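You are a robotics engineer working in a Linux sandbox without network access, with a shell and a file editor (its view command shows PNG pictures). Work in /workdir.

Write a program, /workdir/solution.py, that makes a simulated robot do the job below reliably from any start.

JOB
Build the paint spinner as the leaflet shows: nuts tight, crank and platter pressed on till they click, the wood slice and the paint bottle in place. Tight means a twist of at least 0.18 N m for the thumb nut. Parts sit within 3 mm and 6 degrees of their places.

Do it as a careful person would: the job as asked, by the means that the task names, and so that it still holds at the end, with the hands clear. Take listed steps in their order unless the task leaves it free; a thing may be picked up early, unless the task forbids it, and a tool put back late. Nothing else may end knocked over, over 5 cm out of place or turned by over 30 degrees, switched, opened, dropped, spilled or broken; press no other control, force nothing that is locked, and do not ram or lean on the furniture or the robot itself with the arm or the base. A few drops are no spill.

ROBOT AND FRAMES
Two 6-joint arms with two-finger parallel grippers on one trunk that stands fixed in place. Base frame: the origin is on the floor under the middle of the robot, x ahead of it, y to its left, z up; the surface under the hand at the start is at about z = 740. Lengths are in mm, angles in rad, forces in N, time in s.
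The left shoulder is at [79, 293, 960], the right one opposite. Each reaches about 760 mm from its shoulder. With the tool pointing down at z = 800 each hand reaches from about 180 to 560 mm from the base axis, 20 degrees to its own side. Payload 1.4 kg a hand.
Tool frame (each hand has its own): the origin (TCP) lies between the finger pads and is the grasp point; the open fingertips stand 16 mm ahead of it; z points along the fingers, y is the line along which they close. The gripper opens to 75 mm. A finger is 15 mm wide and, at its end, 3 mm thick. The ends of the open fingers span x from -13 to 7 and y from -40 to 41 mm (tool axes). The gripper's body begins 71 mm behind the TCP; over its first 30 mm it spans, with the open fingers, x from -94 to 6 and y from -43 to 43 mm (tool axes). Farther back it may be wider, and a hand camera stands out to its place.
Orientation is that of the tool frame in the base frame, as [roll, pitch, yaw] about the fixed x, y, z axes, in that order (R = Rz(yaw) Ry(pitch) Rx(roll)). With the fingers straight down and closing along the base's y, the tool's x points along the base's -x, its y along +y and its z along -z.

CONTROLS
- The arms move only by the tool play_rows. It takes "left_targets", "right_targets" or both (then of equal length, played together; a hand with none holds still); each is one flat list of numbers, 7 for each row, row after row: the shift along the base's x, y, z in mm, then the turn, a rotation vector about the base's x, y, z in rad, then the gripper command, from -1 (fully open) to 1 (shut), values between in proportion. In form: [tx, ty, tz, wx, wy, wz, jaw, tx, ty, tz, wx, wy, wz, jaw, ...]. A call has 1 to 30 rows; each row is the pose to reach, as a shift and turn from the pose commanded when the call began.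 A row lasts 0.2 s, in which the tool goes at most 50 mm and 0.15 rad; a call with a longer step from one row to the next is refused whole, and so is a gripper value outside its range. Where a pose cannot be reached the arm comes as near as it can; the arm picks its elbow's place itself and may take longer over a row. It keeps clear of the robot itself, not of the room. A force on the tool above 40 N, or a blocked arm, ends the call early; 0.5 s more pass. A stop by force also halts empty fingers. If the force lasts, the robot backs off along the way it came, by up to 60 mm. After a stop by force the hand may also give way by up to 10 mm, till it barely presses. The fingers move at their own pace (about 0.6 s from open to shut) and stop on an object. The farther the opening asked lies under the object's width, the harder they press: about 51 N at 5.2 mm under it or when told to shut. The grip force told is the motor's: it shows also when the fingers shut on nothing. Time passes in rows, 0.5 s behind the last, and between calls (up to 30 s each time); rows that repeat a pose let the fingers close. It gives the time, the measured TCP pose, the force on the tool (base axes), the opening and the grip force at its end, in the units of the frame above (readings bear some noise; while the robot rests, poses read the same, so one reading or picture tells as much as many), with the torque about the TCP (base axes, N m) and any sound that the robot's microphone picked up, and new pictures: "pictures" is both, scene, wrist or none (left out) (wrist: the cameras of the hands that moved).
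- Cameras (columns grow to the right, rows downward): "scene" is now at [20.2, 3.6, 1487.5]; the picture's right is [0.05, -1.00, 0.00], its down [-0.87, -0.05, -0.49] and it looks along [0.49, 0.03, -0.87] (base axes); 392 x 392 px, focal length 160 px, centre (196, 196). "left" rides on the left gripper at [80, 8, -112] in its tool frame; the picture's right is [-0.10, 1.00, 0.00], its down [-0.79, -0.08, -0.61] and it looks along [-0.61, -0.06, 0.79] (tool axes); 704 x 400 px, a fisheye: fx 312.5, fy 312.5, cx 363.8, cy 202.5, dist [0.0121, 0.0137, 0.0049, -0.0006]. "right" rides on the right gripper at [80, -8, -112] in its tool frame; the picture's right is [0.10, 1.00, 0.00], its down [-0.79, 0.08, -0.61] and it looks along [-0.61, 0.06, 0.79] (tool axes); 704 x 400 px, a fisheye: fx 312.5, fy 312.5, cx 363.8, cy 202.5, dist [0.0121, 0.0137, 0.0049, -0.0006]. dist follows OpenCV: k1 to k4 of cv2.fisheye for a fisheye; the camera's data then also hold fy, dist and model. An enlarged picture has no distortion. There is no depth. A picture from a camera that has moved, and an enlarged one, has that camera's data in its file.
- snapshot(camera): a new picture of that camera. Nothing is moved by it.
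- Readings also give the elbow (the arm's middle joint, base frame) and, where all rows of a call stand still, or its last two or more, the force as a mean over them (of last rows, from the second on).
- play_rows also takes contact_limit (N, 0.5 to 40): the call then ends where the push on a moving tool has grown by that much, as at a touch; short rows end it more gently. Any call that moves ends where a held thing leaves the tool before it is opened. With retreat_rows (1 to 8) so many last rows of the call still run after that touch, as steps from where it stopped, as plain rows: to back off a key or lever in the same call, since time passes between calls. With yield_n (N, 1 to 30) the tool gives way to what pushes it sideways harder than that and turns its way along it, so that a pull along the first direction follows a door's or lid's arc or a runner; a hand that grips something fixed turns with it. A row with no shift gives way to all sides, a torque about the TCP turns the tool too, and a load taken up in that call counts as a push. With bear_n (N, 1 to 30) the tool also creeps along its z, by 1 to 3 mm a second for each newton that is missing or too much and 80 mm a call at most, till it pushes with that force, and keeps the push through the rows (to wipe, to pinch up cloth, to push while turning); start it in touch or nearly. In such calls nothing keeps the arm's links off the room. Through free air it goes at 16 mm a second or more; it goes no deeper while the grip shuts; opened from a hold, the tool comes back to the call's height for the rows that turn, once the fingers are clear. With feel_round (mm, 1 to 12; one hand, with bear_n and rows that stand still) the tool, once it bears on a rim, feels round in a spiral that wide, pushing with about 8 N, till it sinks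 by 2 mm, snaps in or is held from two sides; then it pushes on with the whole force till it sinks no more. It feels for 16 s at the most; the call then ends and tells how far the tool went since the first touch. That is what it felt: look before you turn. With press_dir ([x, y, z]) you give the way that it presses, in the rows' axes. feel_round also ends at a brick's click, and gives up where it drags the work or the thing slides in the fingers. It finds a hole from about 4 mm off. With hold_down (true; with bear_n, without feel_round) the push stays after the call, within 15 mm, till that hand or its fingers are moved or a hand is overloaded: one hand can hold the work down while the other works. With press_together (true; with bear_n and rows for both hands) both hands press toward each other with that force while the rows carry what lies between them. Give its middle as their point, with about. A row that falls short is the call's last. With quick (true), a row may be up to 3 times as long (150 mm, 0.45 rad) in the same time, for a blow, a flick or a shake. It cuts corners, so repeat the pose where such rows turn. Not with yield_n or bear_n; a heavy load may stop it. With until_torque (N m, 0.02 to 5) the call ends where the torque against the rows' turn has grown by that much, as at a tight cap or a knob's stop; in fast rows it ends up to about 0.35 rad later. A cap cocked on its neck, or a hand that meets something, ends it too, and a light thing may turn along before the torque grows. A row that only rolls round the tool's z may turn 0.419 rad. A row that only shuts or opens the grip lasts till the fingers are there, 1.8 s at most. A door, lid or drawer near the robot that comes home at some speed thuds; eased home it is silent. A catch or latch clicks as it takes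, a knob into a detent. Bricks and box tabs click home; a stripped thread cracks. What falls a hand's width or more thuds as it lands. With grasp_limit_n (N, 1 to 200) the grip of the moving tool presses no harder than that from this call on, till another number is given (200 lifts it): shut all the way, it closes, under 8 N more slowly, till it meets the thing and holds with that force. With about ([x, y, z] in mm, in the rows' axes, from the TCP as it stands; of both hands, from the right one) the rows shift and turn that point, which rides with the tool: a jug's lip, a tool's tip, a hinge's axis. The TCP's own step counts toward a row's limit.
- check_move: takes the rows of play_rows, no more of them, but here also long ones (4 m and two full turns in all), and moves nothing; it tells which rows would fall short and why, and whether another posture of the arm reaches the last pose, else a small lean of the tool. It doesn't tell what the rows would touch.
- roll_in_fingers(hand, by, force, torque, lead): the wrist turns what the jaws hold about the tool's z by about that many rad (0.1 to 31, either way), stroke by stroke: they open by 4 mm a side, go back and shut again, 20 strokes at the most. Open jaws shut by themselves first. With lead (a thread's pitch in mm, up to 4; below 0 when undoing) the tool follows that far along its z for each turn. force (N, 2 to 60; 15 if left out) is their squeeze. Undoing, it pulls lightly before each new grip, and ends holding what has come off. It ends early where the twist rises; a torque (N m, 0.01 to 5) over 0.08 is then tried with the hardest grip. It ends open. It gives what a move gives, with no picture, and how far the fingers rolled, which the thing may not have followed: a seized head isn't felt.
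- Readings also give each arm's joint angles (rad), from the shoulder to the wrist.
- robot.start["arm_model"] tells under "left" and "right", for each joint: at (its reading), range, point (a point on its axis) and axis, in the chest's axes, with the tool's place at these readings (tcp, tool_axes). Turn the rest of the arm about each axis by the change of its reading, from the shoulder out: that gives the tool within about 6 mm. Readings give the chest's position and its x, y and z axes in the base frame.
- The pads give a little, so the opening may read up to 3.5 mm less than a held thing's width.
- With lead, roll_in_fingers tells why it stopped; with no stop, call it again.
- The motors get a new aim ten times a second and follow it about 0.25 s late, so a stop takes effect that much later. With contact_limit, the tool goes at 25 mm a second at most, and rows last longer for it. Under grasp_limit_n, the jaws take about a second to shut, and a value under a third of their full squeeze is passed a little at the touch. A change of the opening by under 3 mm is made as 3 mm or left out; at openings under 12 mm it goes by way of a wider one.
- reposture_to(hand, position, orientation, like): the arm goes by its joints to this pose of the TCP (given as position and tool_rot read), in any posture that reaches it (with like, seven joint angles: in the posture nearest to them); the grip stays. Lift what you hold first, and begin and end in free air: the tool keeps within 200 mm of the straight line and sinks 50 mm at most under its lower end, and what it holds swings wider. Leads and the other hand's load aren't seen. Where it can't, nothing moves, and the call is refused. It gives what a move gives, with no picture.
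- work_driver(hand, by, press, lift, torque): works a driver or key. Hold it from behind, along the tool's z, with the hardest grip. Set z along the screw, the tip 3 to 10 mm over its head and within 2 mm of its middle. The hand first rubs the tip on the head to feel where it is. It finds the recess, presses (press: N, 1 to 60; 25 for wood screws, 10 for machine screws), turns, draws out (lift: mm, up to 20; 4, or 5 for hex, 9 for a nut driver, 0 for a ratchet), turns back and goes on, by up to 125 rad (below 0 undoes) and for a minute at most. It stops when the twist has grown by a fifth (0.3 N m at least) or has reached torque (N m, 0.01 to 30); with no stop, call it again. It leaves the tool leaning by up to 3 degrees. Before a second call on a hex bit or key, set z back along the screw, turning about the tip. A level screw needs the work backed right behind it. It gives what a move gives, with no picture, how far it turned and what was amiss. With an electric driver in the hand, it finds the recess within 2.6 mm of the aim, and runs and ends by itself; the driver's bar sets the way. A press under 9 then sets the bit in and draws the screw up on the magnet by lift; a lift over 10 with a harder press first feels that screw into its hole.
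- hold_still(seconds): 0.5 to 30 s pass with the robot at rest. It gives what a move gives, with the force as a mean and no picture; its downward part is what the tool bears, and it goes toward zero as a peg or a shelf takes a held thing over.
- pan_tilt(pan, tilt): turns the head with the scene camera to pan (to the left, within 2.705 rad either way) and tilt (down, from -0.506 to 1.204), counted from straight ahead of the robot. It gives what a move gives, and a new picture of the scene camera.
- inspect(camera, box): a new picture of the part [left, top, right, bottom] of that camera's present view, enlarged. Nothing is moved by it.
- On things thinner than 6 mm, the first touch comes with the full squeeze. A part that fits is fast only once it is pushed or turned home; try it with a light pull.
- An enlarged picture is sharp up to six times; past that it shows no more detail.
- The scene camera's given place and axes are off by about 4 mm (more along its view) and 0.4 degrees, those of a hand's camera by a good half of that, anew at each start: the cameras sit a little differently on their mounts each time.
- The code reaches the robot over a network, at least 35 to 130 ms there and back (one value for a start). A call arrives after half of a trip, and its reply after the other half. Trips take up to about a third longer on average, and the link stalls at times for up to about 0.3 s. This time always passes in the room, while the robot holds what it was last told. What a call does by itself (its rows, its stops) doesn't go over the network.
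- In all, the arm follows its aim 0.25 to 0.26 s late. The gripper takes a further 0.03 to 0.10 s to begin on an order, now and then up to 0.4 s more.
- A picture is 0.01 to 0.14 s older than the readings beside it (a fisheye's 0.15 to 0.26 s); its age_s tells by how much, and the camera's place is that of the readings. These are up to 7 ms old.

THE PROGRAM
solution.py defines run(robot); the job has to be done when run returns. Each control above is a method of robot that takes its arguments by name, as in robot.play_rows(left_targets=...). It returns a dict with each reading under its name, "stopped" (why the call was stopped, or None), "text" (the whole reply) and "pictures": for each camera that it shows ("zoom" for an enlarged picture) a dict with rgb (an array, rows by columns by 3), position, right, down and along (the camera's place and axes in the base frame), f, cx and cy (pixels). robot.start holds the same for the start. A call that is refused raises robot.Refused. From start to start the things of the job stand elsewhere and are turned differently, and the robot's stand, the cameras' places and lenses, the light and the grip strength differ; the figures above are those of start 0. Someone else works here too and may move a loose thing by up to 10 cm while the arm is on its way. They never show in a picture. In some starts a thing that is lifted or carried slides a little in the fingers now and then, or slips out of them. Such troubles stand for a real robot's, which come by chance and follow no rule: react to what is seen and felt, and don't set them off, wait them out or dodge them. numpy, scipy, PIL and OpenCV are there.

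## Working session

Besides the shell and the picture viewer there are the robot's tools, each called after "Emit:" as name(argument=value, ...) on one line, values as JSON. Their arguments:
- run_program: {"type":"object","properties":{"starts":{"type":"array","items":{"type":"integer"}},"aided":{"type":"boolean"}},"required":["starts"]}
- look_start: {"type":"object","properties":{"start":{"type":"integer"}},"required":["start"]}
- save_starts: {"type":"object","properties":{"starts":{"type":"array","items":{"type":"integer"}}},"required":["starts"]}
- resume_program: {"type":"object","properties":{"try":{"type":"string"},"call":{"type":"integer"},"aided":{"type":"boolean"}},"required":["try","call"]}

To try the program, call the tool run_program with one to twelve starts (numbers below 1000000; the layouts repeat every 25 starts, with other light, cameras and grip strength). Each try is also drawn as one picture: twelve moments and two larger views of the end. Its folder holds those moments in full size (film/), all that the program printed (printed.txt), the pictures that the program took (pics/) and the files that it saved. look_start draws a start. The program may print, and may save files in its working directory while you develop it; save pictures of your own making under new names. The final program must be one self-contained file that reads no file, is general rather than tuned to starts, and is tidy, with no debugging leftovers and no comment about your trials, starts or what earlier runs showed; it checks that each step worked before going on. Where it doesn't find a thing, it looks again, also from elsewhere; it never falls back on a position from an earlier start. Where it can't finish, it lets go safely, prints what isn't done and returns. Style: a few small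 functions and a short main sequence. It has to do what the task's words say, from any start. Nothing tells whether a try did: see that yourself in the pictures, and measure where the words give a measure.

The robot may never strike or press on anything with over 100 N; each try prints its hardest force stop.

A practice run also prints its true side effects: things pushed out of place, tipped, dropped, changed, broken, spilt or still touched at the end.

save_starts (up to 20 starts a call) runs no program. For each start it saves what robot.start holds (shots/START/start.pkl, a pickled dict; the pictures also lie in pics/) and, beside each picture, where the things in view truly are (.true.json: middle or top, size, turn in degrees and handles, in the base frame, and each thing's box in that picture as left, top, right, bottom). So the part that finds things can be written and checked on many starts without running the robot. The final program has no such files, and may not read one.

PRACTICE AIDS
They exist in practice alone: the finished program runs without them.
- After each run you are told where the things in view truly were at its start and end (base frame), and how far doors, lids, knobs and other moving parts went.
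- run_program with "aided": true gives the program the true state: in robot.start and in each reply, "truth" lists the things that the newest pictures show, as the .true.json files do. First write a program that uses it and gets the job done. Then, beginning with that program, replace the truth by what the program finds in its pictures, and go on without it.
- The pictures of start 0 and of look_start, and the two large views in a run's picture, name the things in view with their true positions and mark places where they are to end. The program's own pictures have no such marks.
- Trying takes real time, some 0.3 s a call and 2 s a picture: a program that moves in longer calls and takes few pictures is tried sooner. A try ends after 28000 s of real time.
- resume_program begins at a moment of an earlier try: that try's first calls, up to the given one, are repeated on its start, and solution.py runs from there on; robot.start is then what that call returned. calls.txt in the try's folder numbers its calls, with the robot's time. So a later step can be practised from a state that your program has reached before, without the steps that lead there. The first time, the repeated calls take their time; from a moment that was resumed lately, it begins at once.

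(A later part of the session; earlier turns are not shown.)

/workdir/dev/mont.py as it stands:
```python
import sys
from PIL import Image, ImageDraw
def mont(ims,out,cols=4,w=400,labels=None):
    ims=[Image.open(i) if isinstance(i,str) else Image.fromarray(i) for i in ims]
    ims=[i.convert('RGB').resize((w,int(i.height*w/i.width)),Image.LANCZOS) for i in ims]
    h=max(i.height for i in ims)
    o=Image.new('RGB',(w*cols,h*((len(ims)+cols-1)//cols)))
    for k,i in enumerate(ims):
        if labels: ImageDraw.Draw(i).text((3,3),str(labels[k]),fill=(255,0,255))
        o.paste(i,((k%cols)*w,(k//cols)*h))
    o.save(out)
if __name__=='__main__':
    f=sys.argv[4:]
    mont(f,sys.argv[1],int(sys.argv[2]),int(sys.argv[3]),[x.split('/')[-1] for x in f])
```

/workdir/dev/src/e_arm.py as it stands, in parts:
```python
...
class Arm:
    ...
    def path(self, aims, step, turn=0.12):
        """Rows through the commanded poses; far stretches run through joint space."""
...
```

```bash
cd /workdir; cat dev/src/d_parts.py dev/src/f_survey.py
```

```text
# ---------------------------------------------------------------- the kit (outlines stop short of the bevels)

BOARD_TOP, ROW_Y, WELL = 18.0, 5.0, (112.0, -43.0)
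STUDS, AXLES = (-122.0, 122.0), (-60.2, 6.4, 48.5)
ROUND = 0


@dataclass(eq=False)
class Kind:
    name: str
    count: int
    tint: tuple              # logarithm of its colour over that of the table's wood
    symmetry: int            # how often it looks the same in a full turn
    width: float             # between the fingers
    tip_height: float        # of the fingertips over its underside
    shape: Shape
    grip_at: tuple = (0.0, 0.0)
    grip_turns: tuple = (0.0,)

    def alike(self, frame):
        """The poses that put such a thing in the same place."""
        count = self.symmetry or 24
        return [frame @ upright(0, 0, 0, 2 * np.pi * k / count) for k in range(count)]


@dataclass(eq=False)
class Thing:
    kind: Kind
    frame: np.ndarray
    shape: Shape


def gear(teeth, height):
    pitch = 1.75 * teeth
    flank = (pitch - 4.5, 2.3), (pitch - 0.4, 2.4), (pitch + 2.85, 0.7)
    return Shape(Layer(0.4, 9.6, cog(teeth, *flank)), Layer(9.6, height - 0.8, circle(8.9), circle(4.25)))


def base_shape():
    layers = [Layer(0.5, 17.5, rectangle(280, 134), circle(14.9, *WELL))]
    for places, radius, tip, height in (STUDS, 2.9, 2.0, 61.0), (AXLES, 3.95, 2.5, 45.6):
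        for x in places:
            layers += [Layer(BOARD_TOP, height - 2.7, circle(radius, x, ROW_Y)),
                       Layer(height - 0.2, height, circle(tip, x, ROW_Y))]
    return Shape(*layers)


def cover_shape():
    holes = [circle(3.75, x) for x in STUDS] + [circle(9.8, x) for x in AXLES]
    return Shape(Layer(0.5, 7.5, rectangle(272, 42), *holes), Layer(7.5, 11.1, circle(14.9, AXLES[2]), holes[-1]))


def crank_shape():
    arm = np.vstack([circle(17.7)[10:39], circle(8.6, 31.4)[38:], circle(8.6, 31.4)[:11]])
    return Shape(Layer(13.5, 18.3, arm), Layer(0.8, 13.5, circle(17.5)), Layer(18.3, 37, circle(7.3, 31.4)))


def ring(low, high, *radii):
    return Layer(low, high, *map(circle, radii))


BASE = Kind("base", 1, (0.27, 0.27, 0.3), 1, 8, 22, base_shape(), (AXLES[1], ROW_Y), tuple(np.arange(24) * 15 * DEG))
COVER = Kind("cover", 1, (-0.56, -0.07, 0.72), 1, 42, 1.5, cover_shape(), (0, 0), (0, np.pi))
GUARD = Kind("splash guard", 1, (0.11, 0.29, 0.58), ROUND, 3, 22,
             Shape(ring(0.8, 34.2, 53.9, 50.8), ring(0.8, 2.4, 50.8, 15.6)), (0, 52.4), (0, np.pi))
LARGE_GEAR = Kind("large gear", 1, (0.31, 0.29, -0.7), 24, 18, 15, gear(24, 38))
PLATTER = Kind("platter", 1, (-0.86, 0.13, 0.5), ROUND, 58, 10,
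               Shape(ring(16.5, 20.1, 28.9, 25), ring(13, 16.5, 28.9), ring(0.8, 13, 13)))
MEDIUM_GEAR = Kind("medium gear", 1, (-0.72, 0, -0.18), 14, 18, 11.5, gear(14, 21))
SLICE = Kind("wood slice", 1, (0.41, 0.44, 0.48), ROUND, 48, 7, Shape(ring(15.5, 16, 22), ring(1.2, 14.5, 23.8)))
SMALL_GEAR = Kind("small gear", 1, (-0.17, -1.0, -0.88), 10, 18, 15, gear(10, 38))
CRANK = Kind("crank", 1, (0.44, 0.11, -0.18), 1, 35, 4, crank_shape(), (0, 0), (0, np.pi))
BOTTLE = Kind("paint bottle", 1, (0.19, 0.07, -1.35), ROUND, 28, 30,
              Shape(ring(1, 44, 14), ring(51.2, 61.8, 8.1), ring(61.8, 77.5, 2.4)))
NUT = Kind("thumb nut", 2, (0.1, 0.05, -0.55), ROUND, 25, 2.5, Shape(ring(0.8, 12.2, 12.6, 3.15)))
WASHER = Kind("washer", 3, (0.32, 0.5, 0.8), ROUND, 22, 1.5, Shape(ring(0.8, 7.2, 11, 4.35)))
SLEEVE = Kind("sleeve", 2, (-1.2, -1.05, -0.73), ROUND, 18, 4, Shape(ring(0.8, 21.2, 8.95, 3.35)))
KINDS = BASE, COVER, GUARD, LARGE_GEAR, PLATTER, MEDIUM_GEAR, SLICE, SMALL_GEAR, CRANK, BOTTLE, NUT, WASHER, SLEEVE


# ---------------------------------------------------------------- the hand (tool frame)

# Cross-sections of a finger: z, x on the camera's side, x on the far side, thickness.
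FINGER = np.array([[16, 5.6, -1.9, 2.9], [10, 6, -8.9, 3.7], [0, 7, -17.2, 4.7], [-10, 8, -23.9, 5.4],
                   [-28, 9, -34.8, 10.8], [-45, 10, -75.8, 17.1], [-60, 12, -94, 23]])


def box_points(*spans, step=np.inf):
    return np.array(list(itertools.product(*(np.linspace(a, b, 2 + int(abs(b - a) // step)) for a, b in spans))))


def finger_sections(width, sign):
    return np.array([box_points((near, far), (sign * width / 2, sign * (width / 2 + thick)), (z, z))[::2]
                     for z, near, far, thick in FINGER])


def hand_points(width):
    """Points all over the fingers, the gripper's body and its camera."""
    points = [box_points((-94, 12), (-55, 55), (-60, -100), step=15), box_points((68, 94), (-22, 22), (-98, -126), step=11)]
    for z in np.r_[16:-12:-3, -15:-60:-6]:
        near, far, thick = (np.interp(-z, -FINGER[:, 0], column) for column in FINGER.T[1:])
        side = box_points((near, far - 3), (width / 2, width / 2 + thick), (z, z), step=7)[::2]
        points += [side, side * [1, -1, 1]]
    return np.vstack(points)


class FingerOutline:
    """The edges of the fingers that stand out in the hand's own picture."""

    def __init__(self, width):
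        corners = [finger_sections(width, sign)[:-1] for sign in (1, -1)]
        lines = [np.vstack([c[::-1, 2], c[:1, 0], c[:, 1]]) for c in corners]
        ends = np.vstack([np.stack([line[:-1], line[1:]], axis=1) for line in lines])
        self.points = np.linspace(ends[:, 0], ends[:, 1], 17)[1::2].reshape(-1, 3)
        self.tangents = np.tile(unit(ends[:, 1] - ends[:, 0]), (8, 1))

    def edges(self, *_):
        return self.points, self.tangents


# ---------------------------------------------------------------- finding the parts on the table

def colour_gap(logs):
    """Brightness and two colour differences, weighted by how steady each is."""
    return np.stack([logs[..., 1] / 1.5, logs[..., 0] - logs[..., 1], logs[..., 1] - logs[..., 2]], axis=-1)


def disc(radius):
    return cv2.getStructuringElement(cv2.MORPH_ELLIPSE, (2 * radius + 1,) * 2)


class Survey:
    """What one map of the table shows."""

    COARSE = 3

    def __init__(self, table):
        self.table, self.directions = table, edge_directions(table.view, 1.0)
        self.logs = np.log(blur(table.rgb, 0.8) + 10)
        self.wood = np.median(self.logs[300:600, 400:1100], axis=(0, 1)) + 0 * self.logs
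        for _ in range(2):
            small = blur(self.logs[::8, ::8].copy(), 10, self.wooden()[::8, ::8])
            self.wood = cv2.resize(small, self.logs.shape[1::-1])
        self.top = self.table_top()
        self.unclaimed = self.top.copy()

    def wooden(self):
        light, red, yellow = np.moveaxis(colour_gap(self.logs - self.wood), -1, 0)
        return (light > -0.27) & (light < 0.2) & (np.abs(red) < 0.15) & (yellow > -0.1) & (yellow < 0.6) & self.table.seen

    def table_top(self):
        wood = cv2.morphologyEx(self.wooden().astype(np.uint8), cv2.MORPH_CLOSE, disc(4))
        _, labels, stats, _ = cv2.connectedComponentsWithStats(cv2.morphologyEx(wood, cv2.MORPH_OPEN, disc(12)))
        wood = labels == 1 + stats[1:, cv2.CC_STAT_AREA].argmax()
        rows, columns = (np.flatnonzero(count > 0.4 * count.max()) for count in (wood.sum(axis=1), wood.sum(axis=0)))
        top = np.zeros_like(wood)
        top[rows[0]:, columns[0]:columns[-1]] = True
        return top & self.table.seen

    def likeness(self, tint):
        expected = np.minimum(self.wood + tint, np.log(255))
        gap = (colour_gap(self.logs - expected) ** 2).sum(axis=2)
        return np.exp(-gap / (0.05 ** 2 + 0.2 * (colour_gap(np.array(tint)) ** 2).sum())).astype(np.float32)

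    def candidates(self, kind, count):
        """Poses at which the map has a patch of the kind's colour and size."""
        layer, step = kind.shape.layers[0], self.COARSE
        like = cv2.blur(self.likeness(kind.tint) * self.unclaimed, (step, step))[::step, ::step]
        half = int(kind.shape.radius / step) + 4
        turns = np.arange(0, 2 * np.pi, 5 * DEG) if kind.symmetry == 1 else [0.0]
        scores = []
        for turn in turns:
            inside = np.zeros((2 * half + 1,) * 2, np.float32)
            outline = (layer.loops[0] @ rot(-UP * turn)[:2, :2])[:, ::-1] / step + half
            cv2.fillPoly(inside, [np.int32(outline * 8)], 1, shift=3)
            around = cv2.dilate(inside, disc(3)) - inside
            scores.append(cv2.filter2D(like, -1, inside / inside.sum() - 0.7 * around / around.sum()))
        best, which = np.max(scores, axis=0), np.argmax(scores, axis=0)
        for _ in range(count):
            row, column = np.unravel_index(best.argmax(), best.shape)
            if best[row, column] > 0.08:
                ray = self.table.grid[row * step, column * step] - self.table.eye
                x, y, _ = self.table.eye + ray * (1 + 0.7 * layer.high / ray[2])
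                yield upright(x, y, TABLE_Z, turns[which[row, column]]), best[row, column]
            cv2.circle(best, (int(column), int(row)), half - 2, 0, -1)

    def find(self, kind, count, shape):
        """Up to count things of a kind, the clearest first."""
        if kind.symmetry == 1:
            turns = [flip + turn for flip in (0, np.pi) for turn in np.arange(-4, 5) * 2.5 / shape.radius]
        else:
            turns = turns_of(kind)
        found = []
        for frame, colour in self.candidates(kind, count + (3 if shape.radius > 20 else 15)):
            score, frame = search(self.table.view, shape, frame, 9, turns, directions=self.directions)
            frame, share = refine([self.table.view], shape, frame, ON_TABLE)
            if min(score, share) > 0.35:
                found.append((score + share + 0.5 * colour, frame))
        things = []
        for _, frame in sorted(found, key=lambda entry: -entry[0]):
            if len(things) < count and all(apart(frame, thing.frame) > shape.radius for thing in things):
                things.append(Thing(kind, frame, shape))
                self.unclaimed &= self.table.view.without(things, 2).free > 0
        return things

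    def leaflet(self):
        """The leaflet at the back of the table as a wall, or None if it stands beyond the map."""
        light, _, yellow = np.moveaxis(colour_gap(self.logs - self.wood), -1, 0)
        paper = (light > 0.05) & (yellow < -0.17) & self.unclaimed & (cv2.erode(np.uint8(self.top), disc(15)) > 0)
        paper = cv2.morphologyEx(np.uint8(paper), cv2.MORPH_CLOSE, disc(5))
        count, labels, stats, _ = cv2.connectedComponentsWithStats(cv2.morphologyEx(paper, cv2.MORPH_OPEN, disc(2)))
        wide = [k for k in range(1, count) if stats[k, cv2.CC_STAT_WIDTH] > 140]
        if not wide:
            return None
        points = np.argwhere(np.isin(labels, wide)) + self.table.ORIGIN
        outline = cv2.convexHull(np.int32(np.vstack([points, points + (60, 0)])))[:, 0].astype(float)
        middle = outline.mean(axis=0)
        return Thing(None, upright(*middle, TABLE_Z), Shape(Layer(0, 300, outline - middle)))


def turns_of(kind):
    """Turns to try for a thing whose yaw matters only through its teeth."""
    return np.arange(6) / 6 * 2 * np.pi / kind.symmetry if kind.symmetry > 1 else [0.0]
```

```bash
cd /workdir; cat dev/src/e_arm.py dev/exp2.py dev/devlog.py dev/replay.py dev/lib.py
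```

```text
# ---------------------------------------------------------------- arms

class Arm:
    """One arm. Its readings are off by a few degrees, so every move goes through a correction learnt from pictures."""

    FRICTION_LAG = np.array([3, 13, 9, 5, 4, 5]) * 1e-3

    def __init__(self, rig, side):
        self.rig, self.side, self.jaw = rig, side, -1.0
        self.aim = self.reading()
        self.mount = inv(self.aim) @ View(rig.robot.start["pictures"][side]).frame
        self.slip, self.twist, self.reach = np.zeros(3), np.zeros(3), 30

    def told(self, name):
        return self.rig.state[f"{self.side}_{name}"]

    def reading(self):
        return pose(self.told("position"), Rotation.from_euler("xyz", self.told("tool_rot")).as_matrix())

    def wrist_angles(self, frame, swing):
        return Rotation.from_matrix(rot(-UP * swing) @ frame[:3, :3] @ TOOL_DOWN).as_euler("YXZ")

    def corrected(self, frame, sign):
        """The true pose for a reading (sign 1), or the reading for a true pose (sign -1)."""
        swing = inverse_kinematics(self.side, frame)[0][0]
        wrist = Rotation.from_euler("YXZ", self.wrist_angles(frame, swing) + sign * self.twist).as_matrix()
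        return pose(frame[:3, 3] + sign * self.slip, rot(UP * swing) @ wrist @ TOOL_DOWN)

    def tool(self):
        return self.corrected(self.reading(), 1)

    def learn(self, camera):
        """Take over the correction that a located picture gives."""
        true, read = camera @ inv(self.mount), self.reading()
        swing = inverse_kinematics(self.side, read)[0][0]
        self.slip = true[:3, 3] - read[:3, 3]
        self.twist = wrap(self.wrist_angles(true, swing) - self.wrist_angles(read, swing))

    def joints(self, frame):
        return inverse_kinematics(self.side, frame)[0]

    def aim_for(self, target, start=None):
        """The command that brings the tool to a true pose: each joint is asked past it by its friction lag."""
        now = self.joints(self.reading() if start is None else self.corrected(start, -1))
        wanted = self.joints(self.corrected(target, -1))
        lag = self.joints(self.aim) - self.joints(self.reading()) if start is None else np.zeros(6)
        way = np.sign(wanted - now)
        ahead = way * np.clip(way * lag, self.FRICTION_LAG, 2 * self.FRICTION_LAG)
        blend = np.clip(np.abs(wanted - now) / 2e-3, 0, 1)
        return forward_kinematics(self.side, wanted + blend * ahead + (1 - blend) * lag)

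    def play(self, aims, **options):
        """Play commanded poses, one a row."""
        for first in range(0, len(aims), 30):
            rows = [[*(aim[:3, 3] - self.aim[:3, 3]), *rotvec(aim[:3, :3] @ self.aim[:3, :3].T), self.jaw]
                    for aim in aims[first:first + 30]]
            reply = self.rig.call("play_rows", **{f"{self.side}_targets": np.ravel(rows).tolist()}, **options)
            self.aim = aims[first + len(rows) - 1]
            if reply["stopped"]:
                self.aim = self.reading()
                break
        return reply

    def path(self, aims, step, turn=0.12):
        """Rows through the commanded poses; far stretches run through joint space."""
        rows, last = [], self.aim
        for aim in aims:
            shift, swing = aim[:3, 3] - last[:3, 3], rotvec(aim[:3, :3] @ last[:3, :3].T)
            a, b = self.joints(last), self.joints(aim)
            far = np.linalg.norm(shift[:2]) > 40 or np.abs(b - a)[5] > 0.8
            count = max(1, int(np.ceil(max(np.linalg.norm(shift) / step, np.linalg.norm(swing) / turn))))
            while True:
                parts = np.arange(1, count + 1) / count
                if far:
                    leg = [forward_kinematics(self.side, a + (b - a) * part) for part in parts]
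                    for row, part in zip(leg, parts):
                        row[2, 3] = min(max(row[2, 3], last[2, 3] + part * shift[2]), row[2, 3] + 30)
                else:
                    leg = [pose(last[:3, 3] + shift * part, rot(swing * part) @ last[:3, :3]) for part in parts]
                moves = [inv(p) @ q for p, q in zip([last] + leg, leg)]
                if all(np.linalg.norm(m[:3, 3]) < 48 and np.linalg.norm(rotvec(m[:3, :3])) < 0.145 for m in moves):
                    break
                count += 1
            rows, last = rows + leg, aim
        return rows

    def move(self, *targets, step=30, rest=1, **options):
        """Go through true poses of the tool."""
        aims = [self.corrected(target, -1) for target in targets[:-1]]
        aims.append(self.aim_for(targets[-1], targets[-2] if aims else None))
        return self.play(self.path(aims, step) + aims[-1:] * rest, **options)

    def set_jaw(self, width, rows=2, **options):
        self.jaw = float(np.clip(1 - width / 37.5, -1, 1))
        return self.play([self.aim] * rows, **options)

    def above(self, target, height):
        """The target raised to a height, and drawn in toward the shoulder as far as the reach asks."""
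        out = shifted(target, UP * max(0.0, height - target[2, 3]))
        inward = unit((SHOULDER[self.side] - out[:3, 3]) * [1, 1, 0])
        while inverse_kinematics(self.side, self.corrected(out, -1))[1] > 505:
            out = shifted(out, 4 * inward)
        return out

    def travel(self, target, height=TABLE_Z + 150, **options):
        here = self.tool()
        return self.move(self.above(here, height), self.above(target, height), target, step=40, **options)

    def view(self, reply, name):
        view = View(reply["pictures"][name])
        view.frame = self.tool() @ self.mount
        return view

    def wide(self):
        return self.view(self.rig.call("snapshot", camera=self.side), self.side)

    def zoom(self, box):
        return self.view(self.rig.call("inspect", camera=self.side, box=[float(v) for v in box]), "zoom")

class Rig:
    def __init__(self, robot):
        self.robot, self.state = robot, robot.start
        self.arms = {s: Arm(self, s) for s in SHOULDER}
    def call(self, name, **k):
        r = getattr(self.robot, name)(**k)
        if "left_position" in r: self.state = r
        if r.get("stopped"): print("STOP", name, r["stopped"])
        return r
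    def park(self, a):
        s = 1 if a.side == "left" else -1
        a.travel(pose((200, 560*s, 1000), tool_rotation(0.9*s, 0)))
    def tiles(self):
        whole = View(self.call("pan_tilt", pan=0.0, tilt=1.0)["pictures"]["scene"])
        v0 = whole.project([800, 0, 740])[1]; v1 = whole.project([190, 0, 740])[1]
        out = []
        for v in np.arange(v0, v1-10, 62):
            for u in np.arange(whole.project([400,640,740])[0], whole.project([400,-640,740])[0]-10, 62):
                out.append(View(self.call("inspect", camera="scene", box=[u, v, u+70, v+70])["pictures"]["zoom"]))
        return out
def tablemask(O):
    g=np.log(cv2.GaussianBlur(O,(0,0),1).astype(np.float32)+5); a=g[...,0]-g[...,2]
    ma=np.median(a[200:550,300:1200]); mg=np.median(g[200:550,300:1200,1])
    m=((abs(a-ma)<.35)|((a-ma<1.0)&(a>ma)))&(g[...,1]-mg<.35)
    m=cv2.morphologyEx(m.astype(np.uint8),cv2.MORPH_CLOSE,np.ones((5,5)))
    return cv2.erode(m,np.ones((9,9)))>0
def setup(robot):
    rig = Rig(robot)
    for a in rig.arms.values(): rig.park(a)
    M = TableMap(rig.tiles()); bare = tablemask(M.rgb) & M.seen
    for t in robot.start["truth"]:
        d = M.grid[..., :2] - np.array(t["centre"][:2]) - [10, 0]; c, s = np.cos(t["yaw"]*DEG), np.sin(t["yaw"]*DEG)
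        bare &= ~((abs(d @ [c, s]) < t["size"][0]/2+12) & (abs(d @ [-s, c]) < t["size"][1]/2+18))
    M.learn_grain(bare); rig.map = M
    return rig
def fix(rig, a):
    v = a.wide()
    g = blur(v.rgb, 2).astype(float); v.free = cv2.erode(cv2.morphologyEx((g[...,0]-g[...,2]>0.2*g[...,0]).astype(np.uint8),cv2.MORPH_CLOSE,np.ones((7,7))),np.ones((5,5)))
    s = rig.map.locate(v, a.reach)
    if s is None: s = rig.map.locate(v, 30)
    if s is None: print("no fix"); return v
    a.learn(v.frame); a.reach = 12
    NOTES.append(("fix", len(LOGGED.log)-1, a.side, v.frame, rig.map.quality))
    return v


# ==== development only
import pickle as _pickle, time as _time, traceback as _tb
np.set_printoptions(precision=2, suppress=True, linewidth=170)
NOTES = []


class _Logged:
    def __init__(self, robot):
        self._robot, self.start, self.Refused = robot, robot.start, robot.Refused
        self.log = [("start", {}, self._strip(robot.start), 0)]

    def _strip(self, r):
        r = dict(r)
        r["pictures"] = {k: {a: b for a, b in p.items() if a != "rgb"} for k, p in r.get("pictures", {}).items()}
        return r

    def __getattr__(self, name):
        def call(**k):
            try:
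                r = getattr(self._robot, name)(**k)
            except self.Refused as e:
                self.log.append((name, k, {"refused": str(e)}, _time.time()))
                raise
            self.log.append((name, k, self._strip(r), _time.time()))
            return r
        return call


_run = run


def run(robot):
    global LOGGED
    LOGGED = _Logged(robot)
    t = _time.time()
    try:
        _run(LOGGED)
    except Exception:
        print(_tb.format_exc())
    finally:
        _pickle.dump((LOGGED.log, NOTES), open("log.pkl", "wb"))
        print("real time %.0f, cpu %.0f" % (_time.time() - t, _time.process_time()))
import pickle, glob, numpy as np, cv2
class Refused(Exception): pass
class Fake:
    Refused=Refused
    def __init__(s,run):
        s.run=run; s.log,s.notes=pickle.load(open(run+'/log.pkl','rb')); s.i=0; s.files={}
        F={c:sorted(glob.glob(f'{run}/pics/*_{c}.png'),key=lambda f:int(f.split('/')[-1].split('_')[0])) for c in('scene','left','right','zoom')}
        for i,e in enumerate(s.log):
            for c in e[2].get('pictures',{}): s.files[i,c]=F[c].pop(0) if F[c] else None
        s.start=s.reply(0)
    def file(s,i): return [f for (j,c),f in s.files.items() if j==i][0]
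    def pic(s,i): return list(s.reply(i)['pictures'].values())[0]
    def reply(s,i):
        r=dict(s.log[i][2]); r['pictures']={c:dict(p,rgb=cv2.imread(s.files[i,c])[...,::-1].copy()) for c,p in r.get('pictures',{}).items()}
        return r
    def __getattr__(s,name):
        def call(**k):
            s.i+=1
            if s.i>=len(s.log): raise SystemExit('end of log')
            if s.log[s.i][0]!=name: raise SystemExit(f'diverged at {s.i}: {name} vs {s.log[s.i][0]}')
            if 'refused' in s.log[s.i][2]: raise Refused(s.log[s.i][2]['refused'])
            return s.reply(s.i)
        return call
import sys,pickle,glob,time
sys.path.insert(0,'/workdir/dev')
for _f in sorted(glob.glob('/workdir/dev/src/*.py')): exec(compile(open(_f).read(),_f,'exec'))
from mont import mont
from replay import Fake
np.set_printoptions(precision=2,suppress=True,linewidth=170)
def grid_pic(view,T,ua,va,ur,vr,s=4,w=0,step=10):
    """rectify on the plane of frame T spanned by axes ua (right), va (down)"""
    U,V=np.meshgrid(np.arange(ur[0],ur[1],np.sign(ur[1]-ur[0])/s),np.arange(vr[0],vr[1],np.sign(vr[1]-vr[0])/s))
    P=np.full(U.shape+(3,),float(w)); P[...,ua]=U; P[...,va]=V
    im=view.sample(view.rgb,view.project(apply(T,P))).copy()
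    for k in range(int(min(ur))//step*step,int(max(ur))+1,step):
        c=int(abs(k-ur[0])*s); im[:,c:c+1]=im[:,c:c+1]*.6+(np.array([100,0,0]) if k==0 else np.array([0,100,100])); cv2.putText(im,str(k),(c+1,10),0,.3,(255,255,0))
    for k in range(int(min(vr))//step*step,int(max(vr))+1,step):
        c=int(abs(k-vr[0])*s); im[c:c+1]=im[c:c+1]*.6+(np.array([100,0,0]) if k==0 else np.array([0,100,100])); cv2.putText(im,str(k),(1,c+10),0,.3,(255,255,0))
    return im
def draw(view,shape,frame,im=None,col=(255,0,255),others=(),k=1,spacing=1.0):
    if im is None: im=cv2.resize(view.rgb,None,fx=k,fy=k,interpolation=cv2.INTER_CUBIC)
    p,t=shape.edges(frame,view,others,spacing)
    if len(p):
        for u in (view.project(apply(frame,p))+.5)*k-.5: cv2.circle(im,tuple(np.int32(u*8)),8,col,-1,cv2.LINE_AA,3)
    return im
def save(im,f='/tmp/o.png'): cv2.imwrite(f,np.clip(im,0,255).astype(np.uint8)[...,::-1])
def tiles_of(F):
    out=[]
    for i,e in enumerate(F.log):
        if e[0]=='inspect' and e[1]['camera']=='scene': out.append(View(F.pic(i)))
        elif out: break
    return out
```

```bash
cd /workdir; cat dev/t_survey.py; cat dev/mont.py; cat dev/expbase.py; ls shots/4 shots/4/pics; python3 -c "
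import json
d=json.load(open('shots/4/pics/000_scene.true.json')) if __import__('os').path.exists('shots/4/pics/000_scene.true.json') else None
print(type(d))
for t in (d if isinstance(d,list) else d.get('things',d)): print(t)
" | cut -c1-250; tail -20 runs/008_start4/calls.txt
```

```text
exec(open('dev/lib.py').read())
NAMES={'spinner base':'base','thick washer':'washer','spacer sleeve':'sleeve','gear cover':'cover','bare wood slice':'wood slice','paint dropper bottle':'paint bottle'}
ims=[]
for r in sys.argv[1:]:
    F=Fake(r); t0=time.time(); M=TableMap(tiles_of(F)); S=Survey(M); T=[]
    for k in KINDS: T+=S.find(k,k.count,k.shape)
    L=S.leaflet(); print(r,len(T),round(time.time()-t0,1),L and L.frame[:2,3])
    im=np.clip(M.rgb*(0.5+.5*S.top[...,None]),0,255).astype(np.uint8)
    for t in T+[L]*(L is not None): draw(M.view,t.shape,t.frame,im,spacing=4)
    for t in F.start.get('truth',[]):
        n=NAMES.get(t['name'],t['name']); c=[x for x in T if x.kind.name==n]
        d=min([np.linalg.norm(apply(x.frame,[11*(n=='crank'),0,0])[:2]-t['centre'][:2]) for x in c],default=99)
        dy=wrap(yaw_of(c[0].frame)-t['yaw']*DEG)/DEG if c and c[0].kind.symmetry==1 else 0
        if d>14 or abs(dy)>3: print('  BAD',n,d,dy)
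    ims.append(im[::-1,::-1])
mont(ims,'/tmp/o.png',2,950)
import sys
from PIL import Image, ImageDraw
def mont(ims,out,cols=4,w=400,labels=None):
    ims=[Image.open(i) if isinstance(i,str) else Image.fromarray(i) for i in ims]
    ims=[i.convert('RGB').resize((w,int(i.height*w/i.width)),Image.LANCZOS) for i in ims]
    h=max(i.height for i in ims)
    o=Image.new('RGB',(w*cols,h*((len(ims)+cols-1)//cols)))
    for k,i in enumerate(ims):
        if labels: ImageDraw.Draw(i).text((3,3),str(labels[k]),fill=(255,0,255))
        o.paste(i,((k%cols)*w,(k//cols)*h))
    o.save(out)
if __name__=='__main__':
    f=sys.argv[4:]
    mont(f,sys.argv[1],int(sys.argv[2]),int(sys.argv[3]),[x.split('/')[-1] for x in f])
import numpy as np, pickle, time, os, cv2
from scipy.spatial.transform import Rotation as Ro
np.set_printoptions(precision=2,suppress=True,linewidth=170)
LOG=[]
DOWN=np.diag([-1.,1,-1])
def rv(v): return Ro.from_rotvec(v).as_matrix()
def lg(R): return Ro.from_matrix(R).as_rotvec()
def ori(yaw,tilt): return rv([0,0,yaw])@rv([0,-tilt,0])@DOWN
class Bot:
    def __init__(s,robot):
        s.r=robot; s.last=robot.start; s.jaw={'left':-1,'right':-1}
        s.cmd={h:s.pose(h) for h in s.jaw}
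    def pose(s,h): return np.array(s.last[h+'_position']),Ro.from_euler('xyz',s.last[h+'_tool_rot']).as_matrix()
    def call(s,name,tag=None,**k):
        r=getattr(s.r,name)(**k)
        if 'left_position' in r: s.last=r
        LOG.append(dict(name=name,tag=tag,k=k,r=r,cmd=dict(s.cmd),last={a:b for a,b in s.last.items() if a not in('pictures','text','truth')}))
        if r.get('stopped'): print('STOP',name,tag,r['stopped'])
        return r
    def go(s,T,tag=None,step=30,hold=1,**k):
        n=1
        for h,(p,R) in T.items():
            n=max(n,int(np.ceil(np.linalg.norm(p-s.cmd[h][0])/step)),int(np.ceil(np.linalg.norm(lg(R@s.cmd[h][1].T))/0.12)))
        for h,(p,R) in T.items():
            d=np.r_[p-s.cmd[h][0],lg(R@s.cmd[h][1].T)]
            k[h+'_targets']=[float(x) for i in range(1,n+1+hold) for x in np.r_[d*min(i,n)/n,s.jaw[h]]]
            s.cmd[h]=(np.array(p,float),R)
        return s.call('play_rows',tag,**k)
    def tiles(s):
        p=s.call('pan_tilt',pan=0.0,tilt=1.0)['pictures']['scene']
        def px(X):
            d=np.array(X)-p['position']; return p['cx']+p['f']*d@p['right']/(d@p['along']), p['cy']+p['f']*d@p['down']/(d@p['along'])
        v0=px([790,0,740])[1]; v1=px([200,0,740])[1]; u0=px([400,620,740])[0]; u1=px([400,-620,740])[0]
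        for v in np.arange(v0,v1-10,66):
            for u in np.arange(u0,u1-10,66): s.call('inspect','tile',camera='scene',box=[float(u),float(v),float(u+70),float(v+70)])
    def save(s): pickle.dump(LOG,open('log.pkl','wb'))
shots/4:
pics
start.pkl

shots/4/pics:
000_left.json
000_left.png
000_left.true.json
000_right.json
000_right.png
000_right.true.json
000_scene.json
000_scene.png
000_scene.true.json
<class 'dict'>
{'name': 'spinner base', 'centre': [505.0, -15.0, 770.0], 'size': [280.0, 134.0, 61.0], 'yaw': -94.0, 'tilt': 0, 'foot_top_z': [740.0, 801.0], 'box': [163, 148, 227, 177]}
{'name': 'thick washer', 'centre': [438.0, 371.0, 744.0], 'size': [22.0, 22.0, 8.0], 'yaw': 143.0, 'tilt': 0, 'foot_top_z': [740.0, 748.0]}
{'name': 'large gear', 'centre': [605.0, 290.0, 759.0], 'size': [90.0, 90.0, 38.0], 'yaw': 82.0, 'tilt': 0, 'foot_top_z': [740.0, 778.0], 'box': [122, 138, 141, 154]}
{'name': 'thick washer', 'centre': [547.0, 440.0, 744.0], 'size': [22.0, 22.0, 8.0], 'yaw': 110.0, 'tilt': 0, 'foot_top_z': [740.0, 748.0]}
{'name': 'medium gear', 'centre': [669.0, -8.0, 750.0], 'size': [54.0, 55.0, 21.0], 'yaw': 152.0, 'tilt': 0, 'foot_top_z': [740.0, 761.0], 'box': [188, 129, 199, 139]}
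{'name': 'thick washer', 'centre': [305.0, 80.0, 744.0], 'size': [22.0, 22.0, 8.0], 'yaw': 132.0, 'tilt': 0, 'foot_top_z': [740.0, 748.0]}
{'name': 'small gear', 'centre': [319.0, 339.0, 759.0], 'size': [41.0, 39.0, 38.0], 'yaw': -68.0, 'tilt': 0, 'foot_top_z': [740.0, 778.0], 'box': [107, 197, 117, 206]}
{'name': 'spacer sleeve', 'centre': [460.0, 287.0, 751.0], 'size': [18.0, 18.0, 22.0], 'yaw': 118.0, 'tilt': 0, 'foot_top_z': [740.0, 762.0]}
{'name': 'spacer sleeve', 'centre': [516.0, 340.0, 751.0], 'size': [18.0, 18.0, 22.0], 'yaw': -46.0, 'tilt': 0, 'foot_top_z': [740.0, 762.0]}
{'name': 'gear cover', 'centre': [377.0, 13.0, 746.0], 'size': [272.0, 42.0, 12.0], 'yaw': -89.0, 'tilt': 0, 'foot_top_z': [740.0, 752.0], 'box': [158, 182, 222, 194]}
{'name': 'splash guard', 'centre': [633.0, -368.0, 757.0], 'size': [108.0, 108.0, 35.0], 'yaw': -86.0, 'tilt': 0, 'foot_top_z': [740.0, 775.0], 'box': [256, 126, 281, 148]}
{'name': 'bare wood slice', 'centre': [648.0, -153.0, 748.0], 'size': [48.0, 48.0, 16.0], 'yaw': 130.0, 'tilt': 0, 'foot_top_z': [740.0, 756.0], 'box': [218, 132, 228, 142]}
{'name': 'paint dropper bottle', 'centre': [456.0, -296.0, 779.0], 'size': [28.0, 28.0, 78.0], 'yaw': -104.0, 'tilt': 0, 'foot_top_z': [740.0, 818.0], 'box': [255, 161, 265, 173]}
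{'name': 'thumb nut', 'centre': [483.0, -437.0, 746.0], 'size': [26.0, 26.0, 13.0], 'yaw': 101.0, 'tilt': 0, 'foot_top_z': [740.0, 753.0]}
{'name': 'thumb nut', 'centre': [417.0, -421.0, 746.0], 'size': [26.0, 26.0, 13.0], 'yaw': -124.0, 'tilt': 0, 'foot_top_z': [740.0, 753.0], 'box': [285, 174, 292, 180]}
{'name': 'crank', 'centre': [344.0, -215.0, 759.0], 'size': [58.0, 36.0, 39.0], 'yaw': 67.0, 'tilt': 0, 'foot_top_z': [740.0, 779.0], 'box': [238, 187, 251, 198]}
138 191.3 s play_rows
139 191.4 s snapshot
140 192.5 s inspect
141 197.4 s play_rows
142 202.4 s play_rows
143 203.8 s pan_tilt
144 203.9 s inspect
145 204.0 s inspect
146 208.0 s play_rows
147 209.1 s pan_tilt
148 209.2 s inspect
149 209.3 s inspect
150 213.4 s play_rows
151 214.5 s pan_tilt
152 214.6 s inspect
153 214.7 s inspect
154 218.7 s play_rows
155 219.8 s pan_tilt
156 219.9 s inspect
157 220.0 s inspect
```

View /workdir/start0/pics/000_left.png

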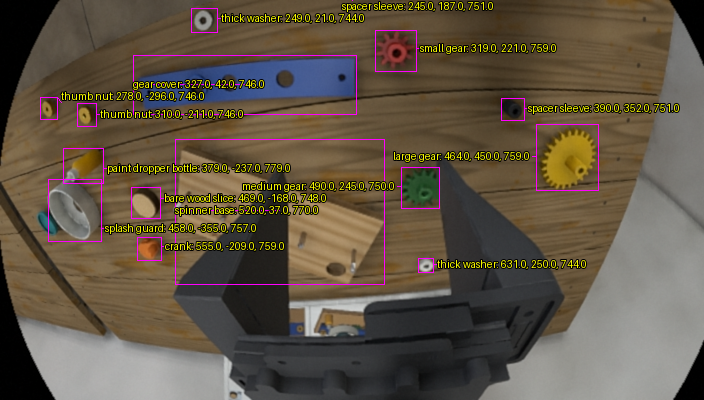

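```bash
cd /workdir; time python3 dev/t_survey.py runs/009_start3 | tail -22; ls pics | head; ls runs/009_start3
```

```text
runs/009_start3 17 18.1 [ 796.57 -145.29]
a.png
all0.png
all1.png
b.png
c.png
leaf.png
calls.txt
film
film.png
log.pkl
pics
printed.txt
solution.py
real	0m19.546s
user	0m18.793s
sys	0m1.278s
```

View /workdir/pics/leaf.png

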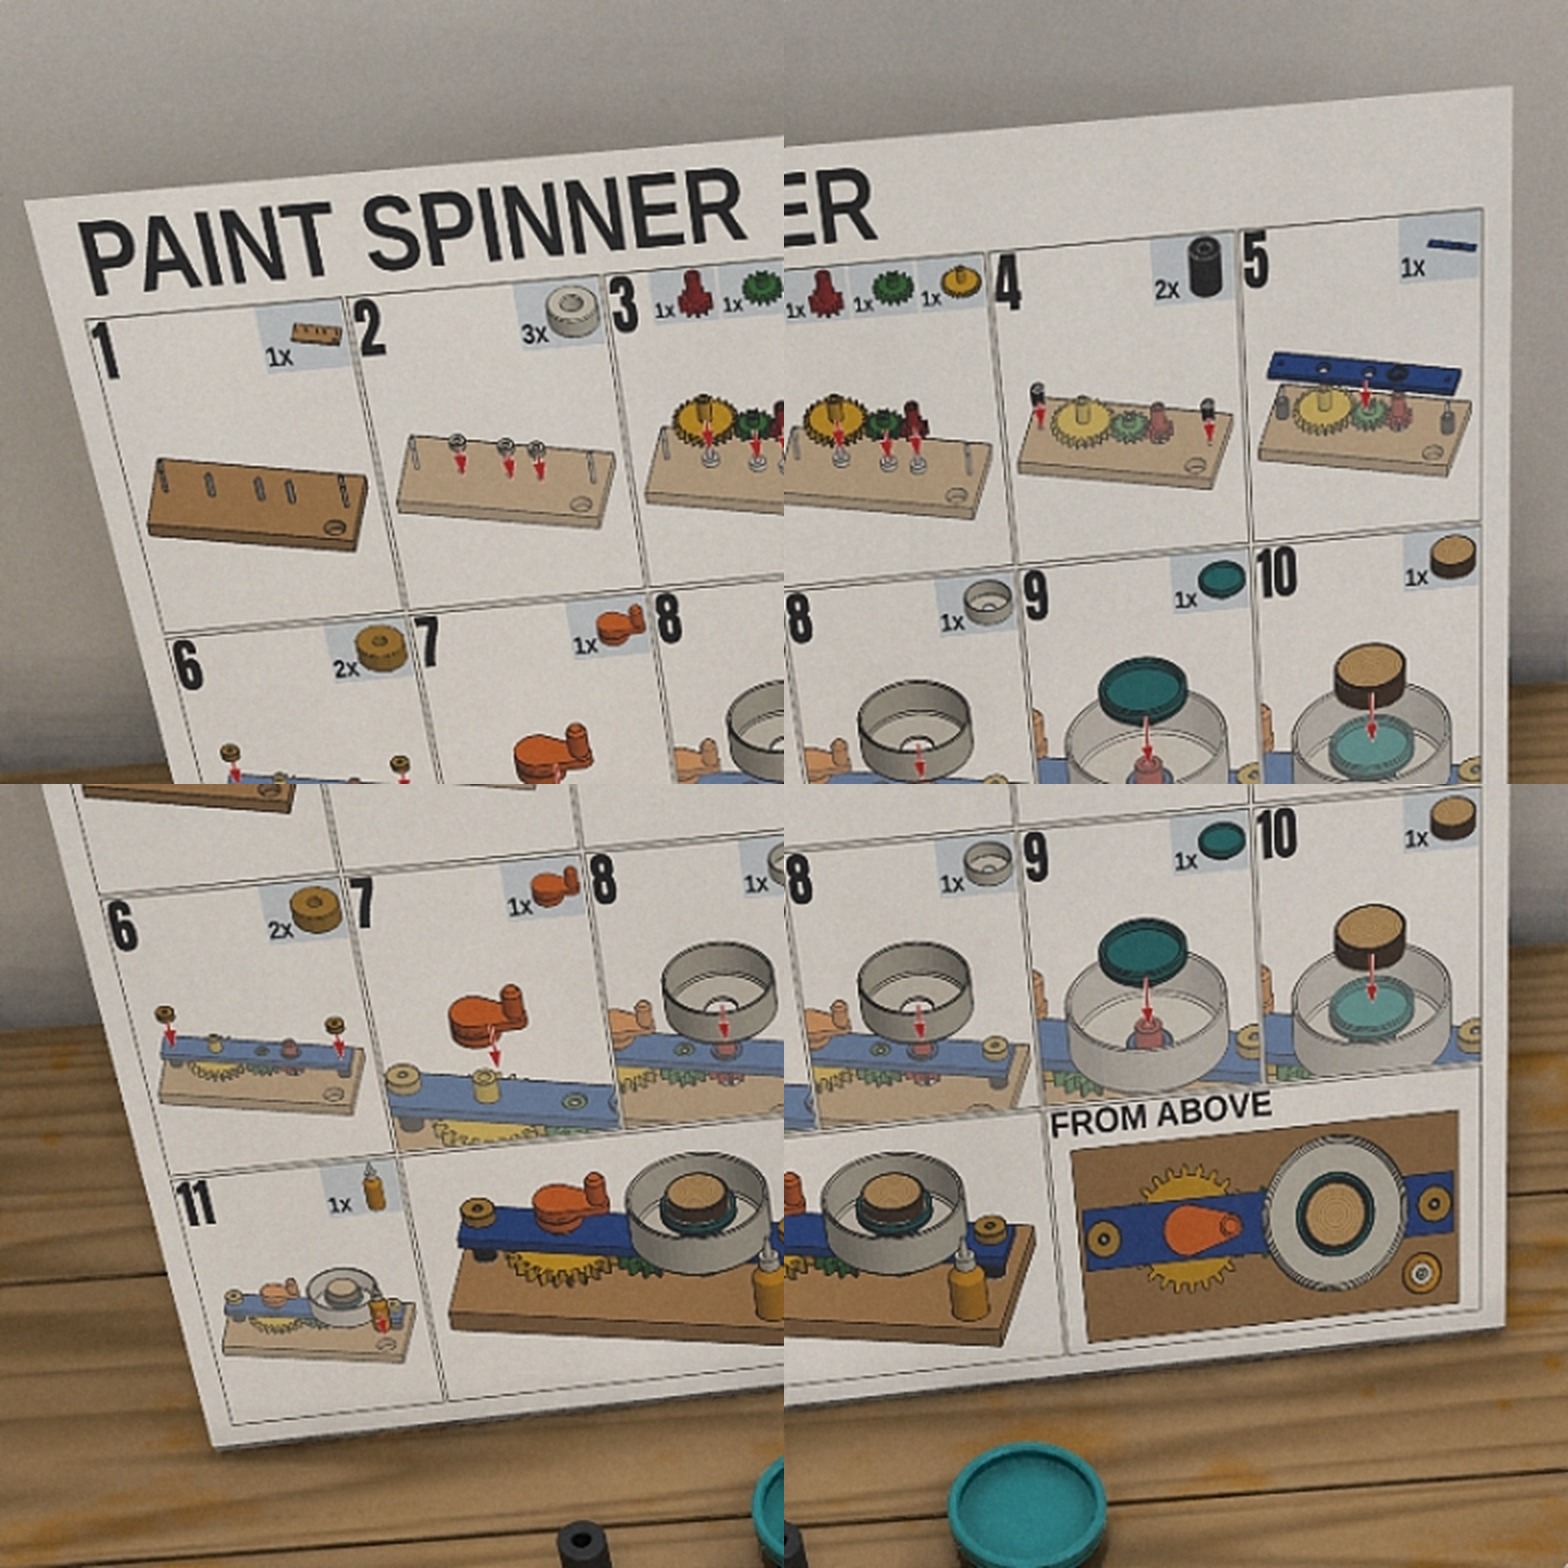

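View /tmp/o.png

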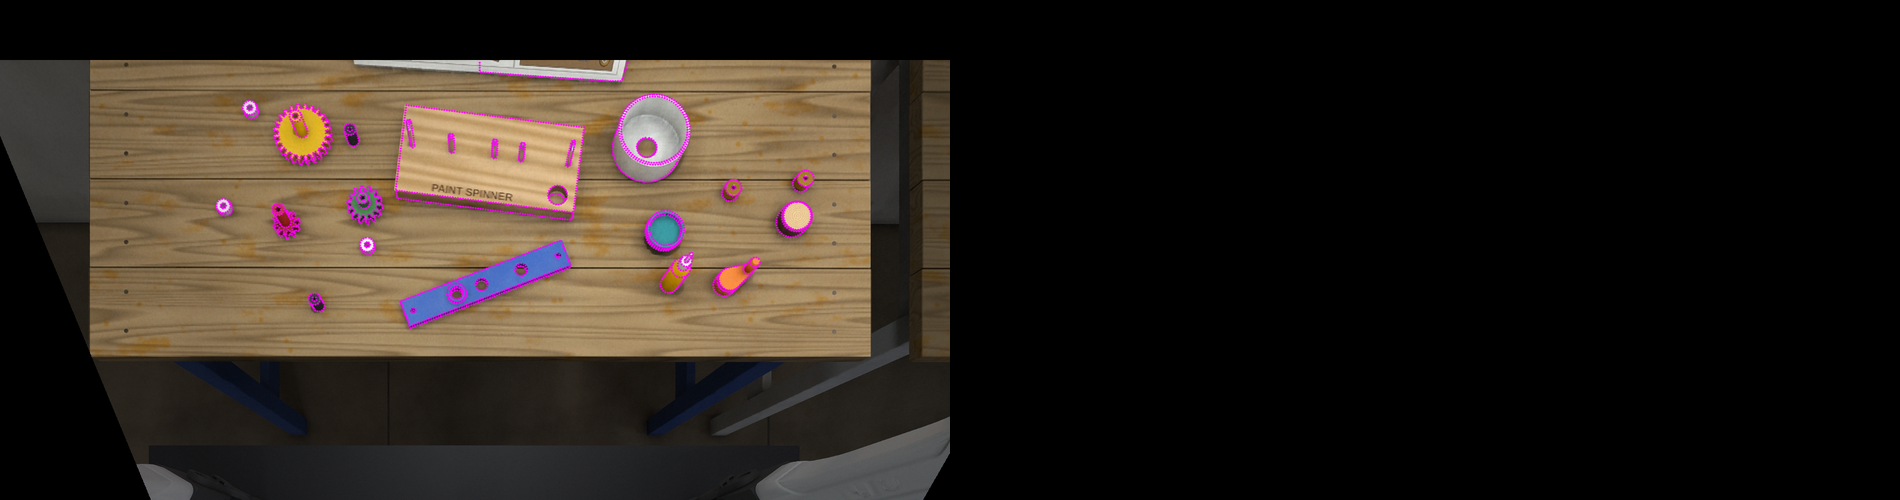

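```bash
cd /workdir; python3 - <<'E'
import json,glob
for s in range(25):
    T={}
    for f in glob.glob(f'shots/{s}/pics/*.true.json'):
        d=json.load(open(f)); 
        for t in d['things']: T[(t['name'],tuple(t['centre']))]=t
    b=[t for t in T.values() if t['name']=='spinner base'][0]
    c=[t for t in T.values() if t['name']=='gear cover']
    import numpy as np
    far=sorted([(round(min(np.hypot(t['centre'][0]-60,t['centre'][1]-y) for y in(300,-300))),t['name'].split()[-1]) for t in T.values()])[::-1][:4]
    print(s,len(T),b['centre'][:2],b['yaw'],c and (c[0]['centre'][:2],c[0]['yaw']),far)
E
```

```text
0 16 [520.0, 37.0] 61.0 ([327.0, 42.0], -97.0) [(614, 'washer'), (573, 'washer'), (530, 'base'), (503, 'crank')]
1 16 [470.0, 40.0] -90.0 ([363.0, 70.0], 90.0) [(608, 'sleeve'), (526, 'washer'), (485, 'base'), (480, 'guard')]
2 16 [496.0, 71.0] -95.0 ([365.0, 111.0], -96.0) [(577, 'sleeve'), (559, 'sleeve'), (557, 'crank'), (550, 'guard')]
3 16 [628.0, -23.0] -97.0 ([441.0, -17.0], 111.0) [(657, 'washer'), (632, 'base'), (619, 'sleeve'), (616, 'gear')]
4 16 [505.0, -15.0] -94.0 ([377.0, 13.0], -89.0) [(675, 'gear'), (606, 'slice'), (577, 'guard'), (545, 'gear')]
5 16 [507.0, 73.0] -93.0 ([383.0, 84.0], -92.0) [(501, 'base'), (450, 'bottle'), (441, 'washer'), (429, 'guard')]
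6 16 [519.0, 122.0] -101.0 ([360.0, -26.0], 94.0) [(642, 'gear'), (569, 'slice'), (520, 'gear'), (492, 'base')]
7 16 [474.0, 8.0] -76.0 ([321.0, -28.0], -89.0) [(628, 'sleeve'), (609, 'slice'), (532, 'gear'), (507, 'base')]
8 16 [548.0, 105.0] -96.0 ([425.0, 90.0], -90.0) [(701, 'washer'), (691, 'gear'), (617, 'sleeve'), (564, 'guard')]
9 16 [485.0, -93.0] -97.0 ([318.0, -10.0], -97.0) [(647, 'sleeve'), (580, 'bottle'), (537, 'gear'), (515, 'washer')]
10 16 [470.0, -10.0] -90.0 ([284.0, -31.0], -89.0) [(620, 'guard'), (607, 'washer'), (559, 'sleeve'), (527, 'washer')]
11 16 [466.0, 29.0] -83.0 ([320.0, -60.0], -89.0) [(672, 'gear'), (605, 'sleeve'), (605, 'bottle'), (560, 'sleeve')]
12 16 [520.0, -15.0] -83.0 ([387.0, -21.0], -89.0) [(621, 'platter'), (581, 'sleeve'), (549, 'bottle'), (541, 'base')]
13 16 [455.0, 78.0] -94.0 ([301.0, 121.0], -108.0) [(589, 'gear'), (572, 'nut'), (467, 'sleeve'), (466, 'gear')]
14 16 [489.0, 96.0] 87.0 ([367.0, 82.0], -91.0) [(668, 'gear'), (660, 'washer'), (647, 'crank'), (579, 'guard')]
15 16 [513.0, 159.0] -88.0 ([359.0, 147.0], 101.0) [(616, 'gear'), (603, 'gear'), (567, 'washer'), (531, 'guard')]
16 16 [474.0, -45.0] -91.0 ([333.0, -27.0], -77.0) [(624, 'washer'), (622, 'sleeve'), (599, 'nut'), (567, 'slice')]
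17 16 [594.0, -89.0] -90.0 ([473.0, -38.0], -86.0) [(701, 'slice'), (657, 'gear'), (652, 'washer'), (581, 'platter')]
18 16 [446.0, -76.0] -94.0 ([317.0, -52.0], -88.0) [(613, 'platter'), (592, 'gear'), (554, 'bottle'), (539, 'washer')]
19 16 [451.0, 83.0] -82.0 ([284.0, 40.0], -86.0) [(607, 'gear'), (574, 'sleeve'), (530, 'guard'), (497, 'gear')]
20 16 [483.0, 150.0] -80.0 ([352.0, 63.0], -90.0) [(585, 'gear'), (527, 'gear'), (502, 'guard'), (477, 'nut')]
21 16 [470.0, -10.0] -90.0 ([286.0, 33.0], -89.0) [(606, 'gear'), (599, 'sleeve'), (525, 'gear'), (502, 'base')]
22 16 [559.0, -213.0] -12.0 ([375.0, -160.0], -90.0) [(657, 'gear'), (640, 'guard'), (607, 'sleeve'), (573, 'washer')]
23 16 [526.0, 173.0] -4.0 ([311.0, 186.0], -96.0) [(609, 'bottle'), (589, 'guard'), (587, 'gear'), (483, 'base')]
24 16 [489.0, -13.0] -92.0 ([337.0, -16.0], -98.0) [(626, 'slice'), (625, 'sleeve'), (625, 'sleeve'), (614, 'gear')]
```

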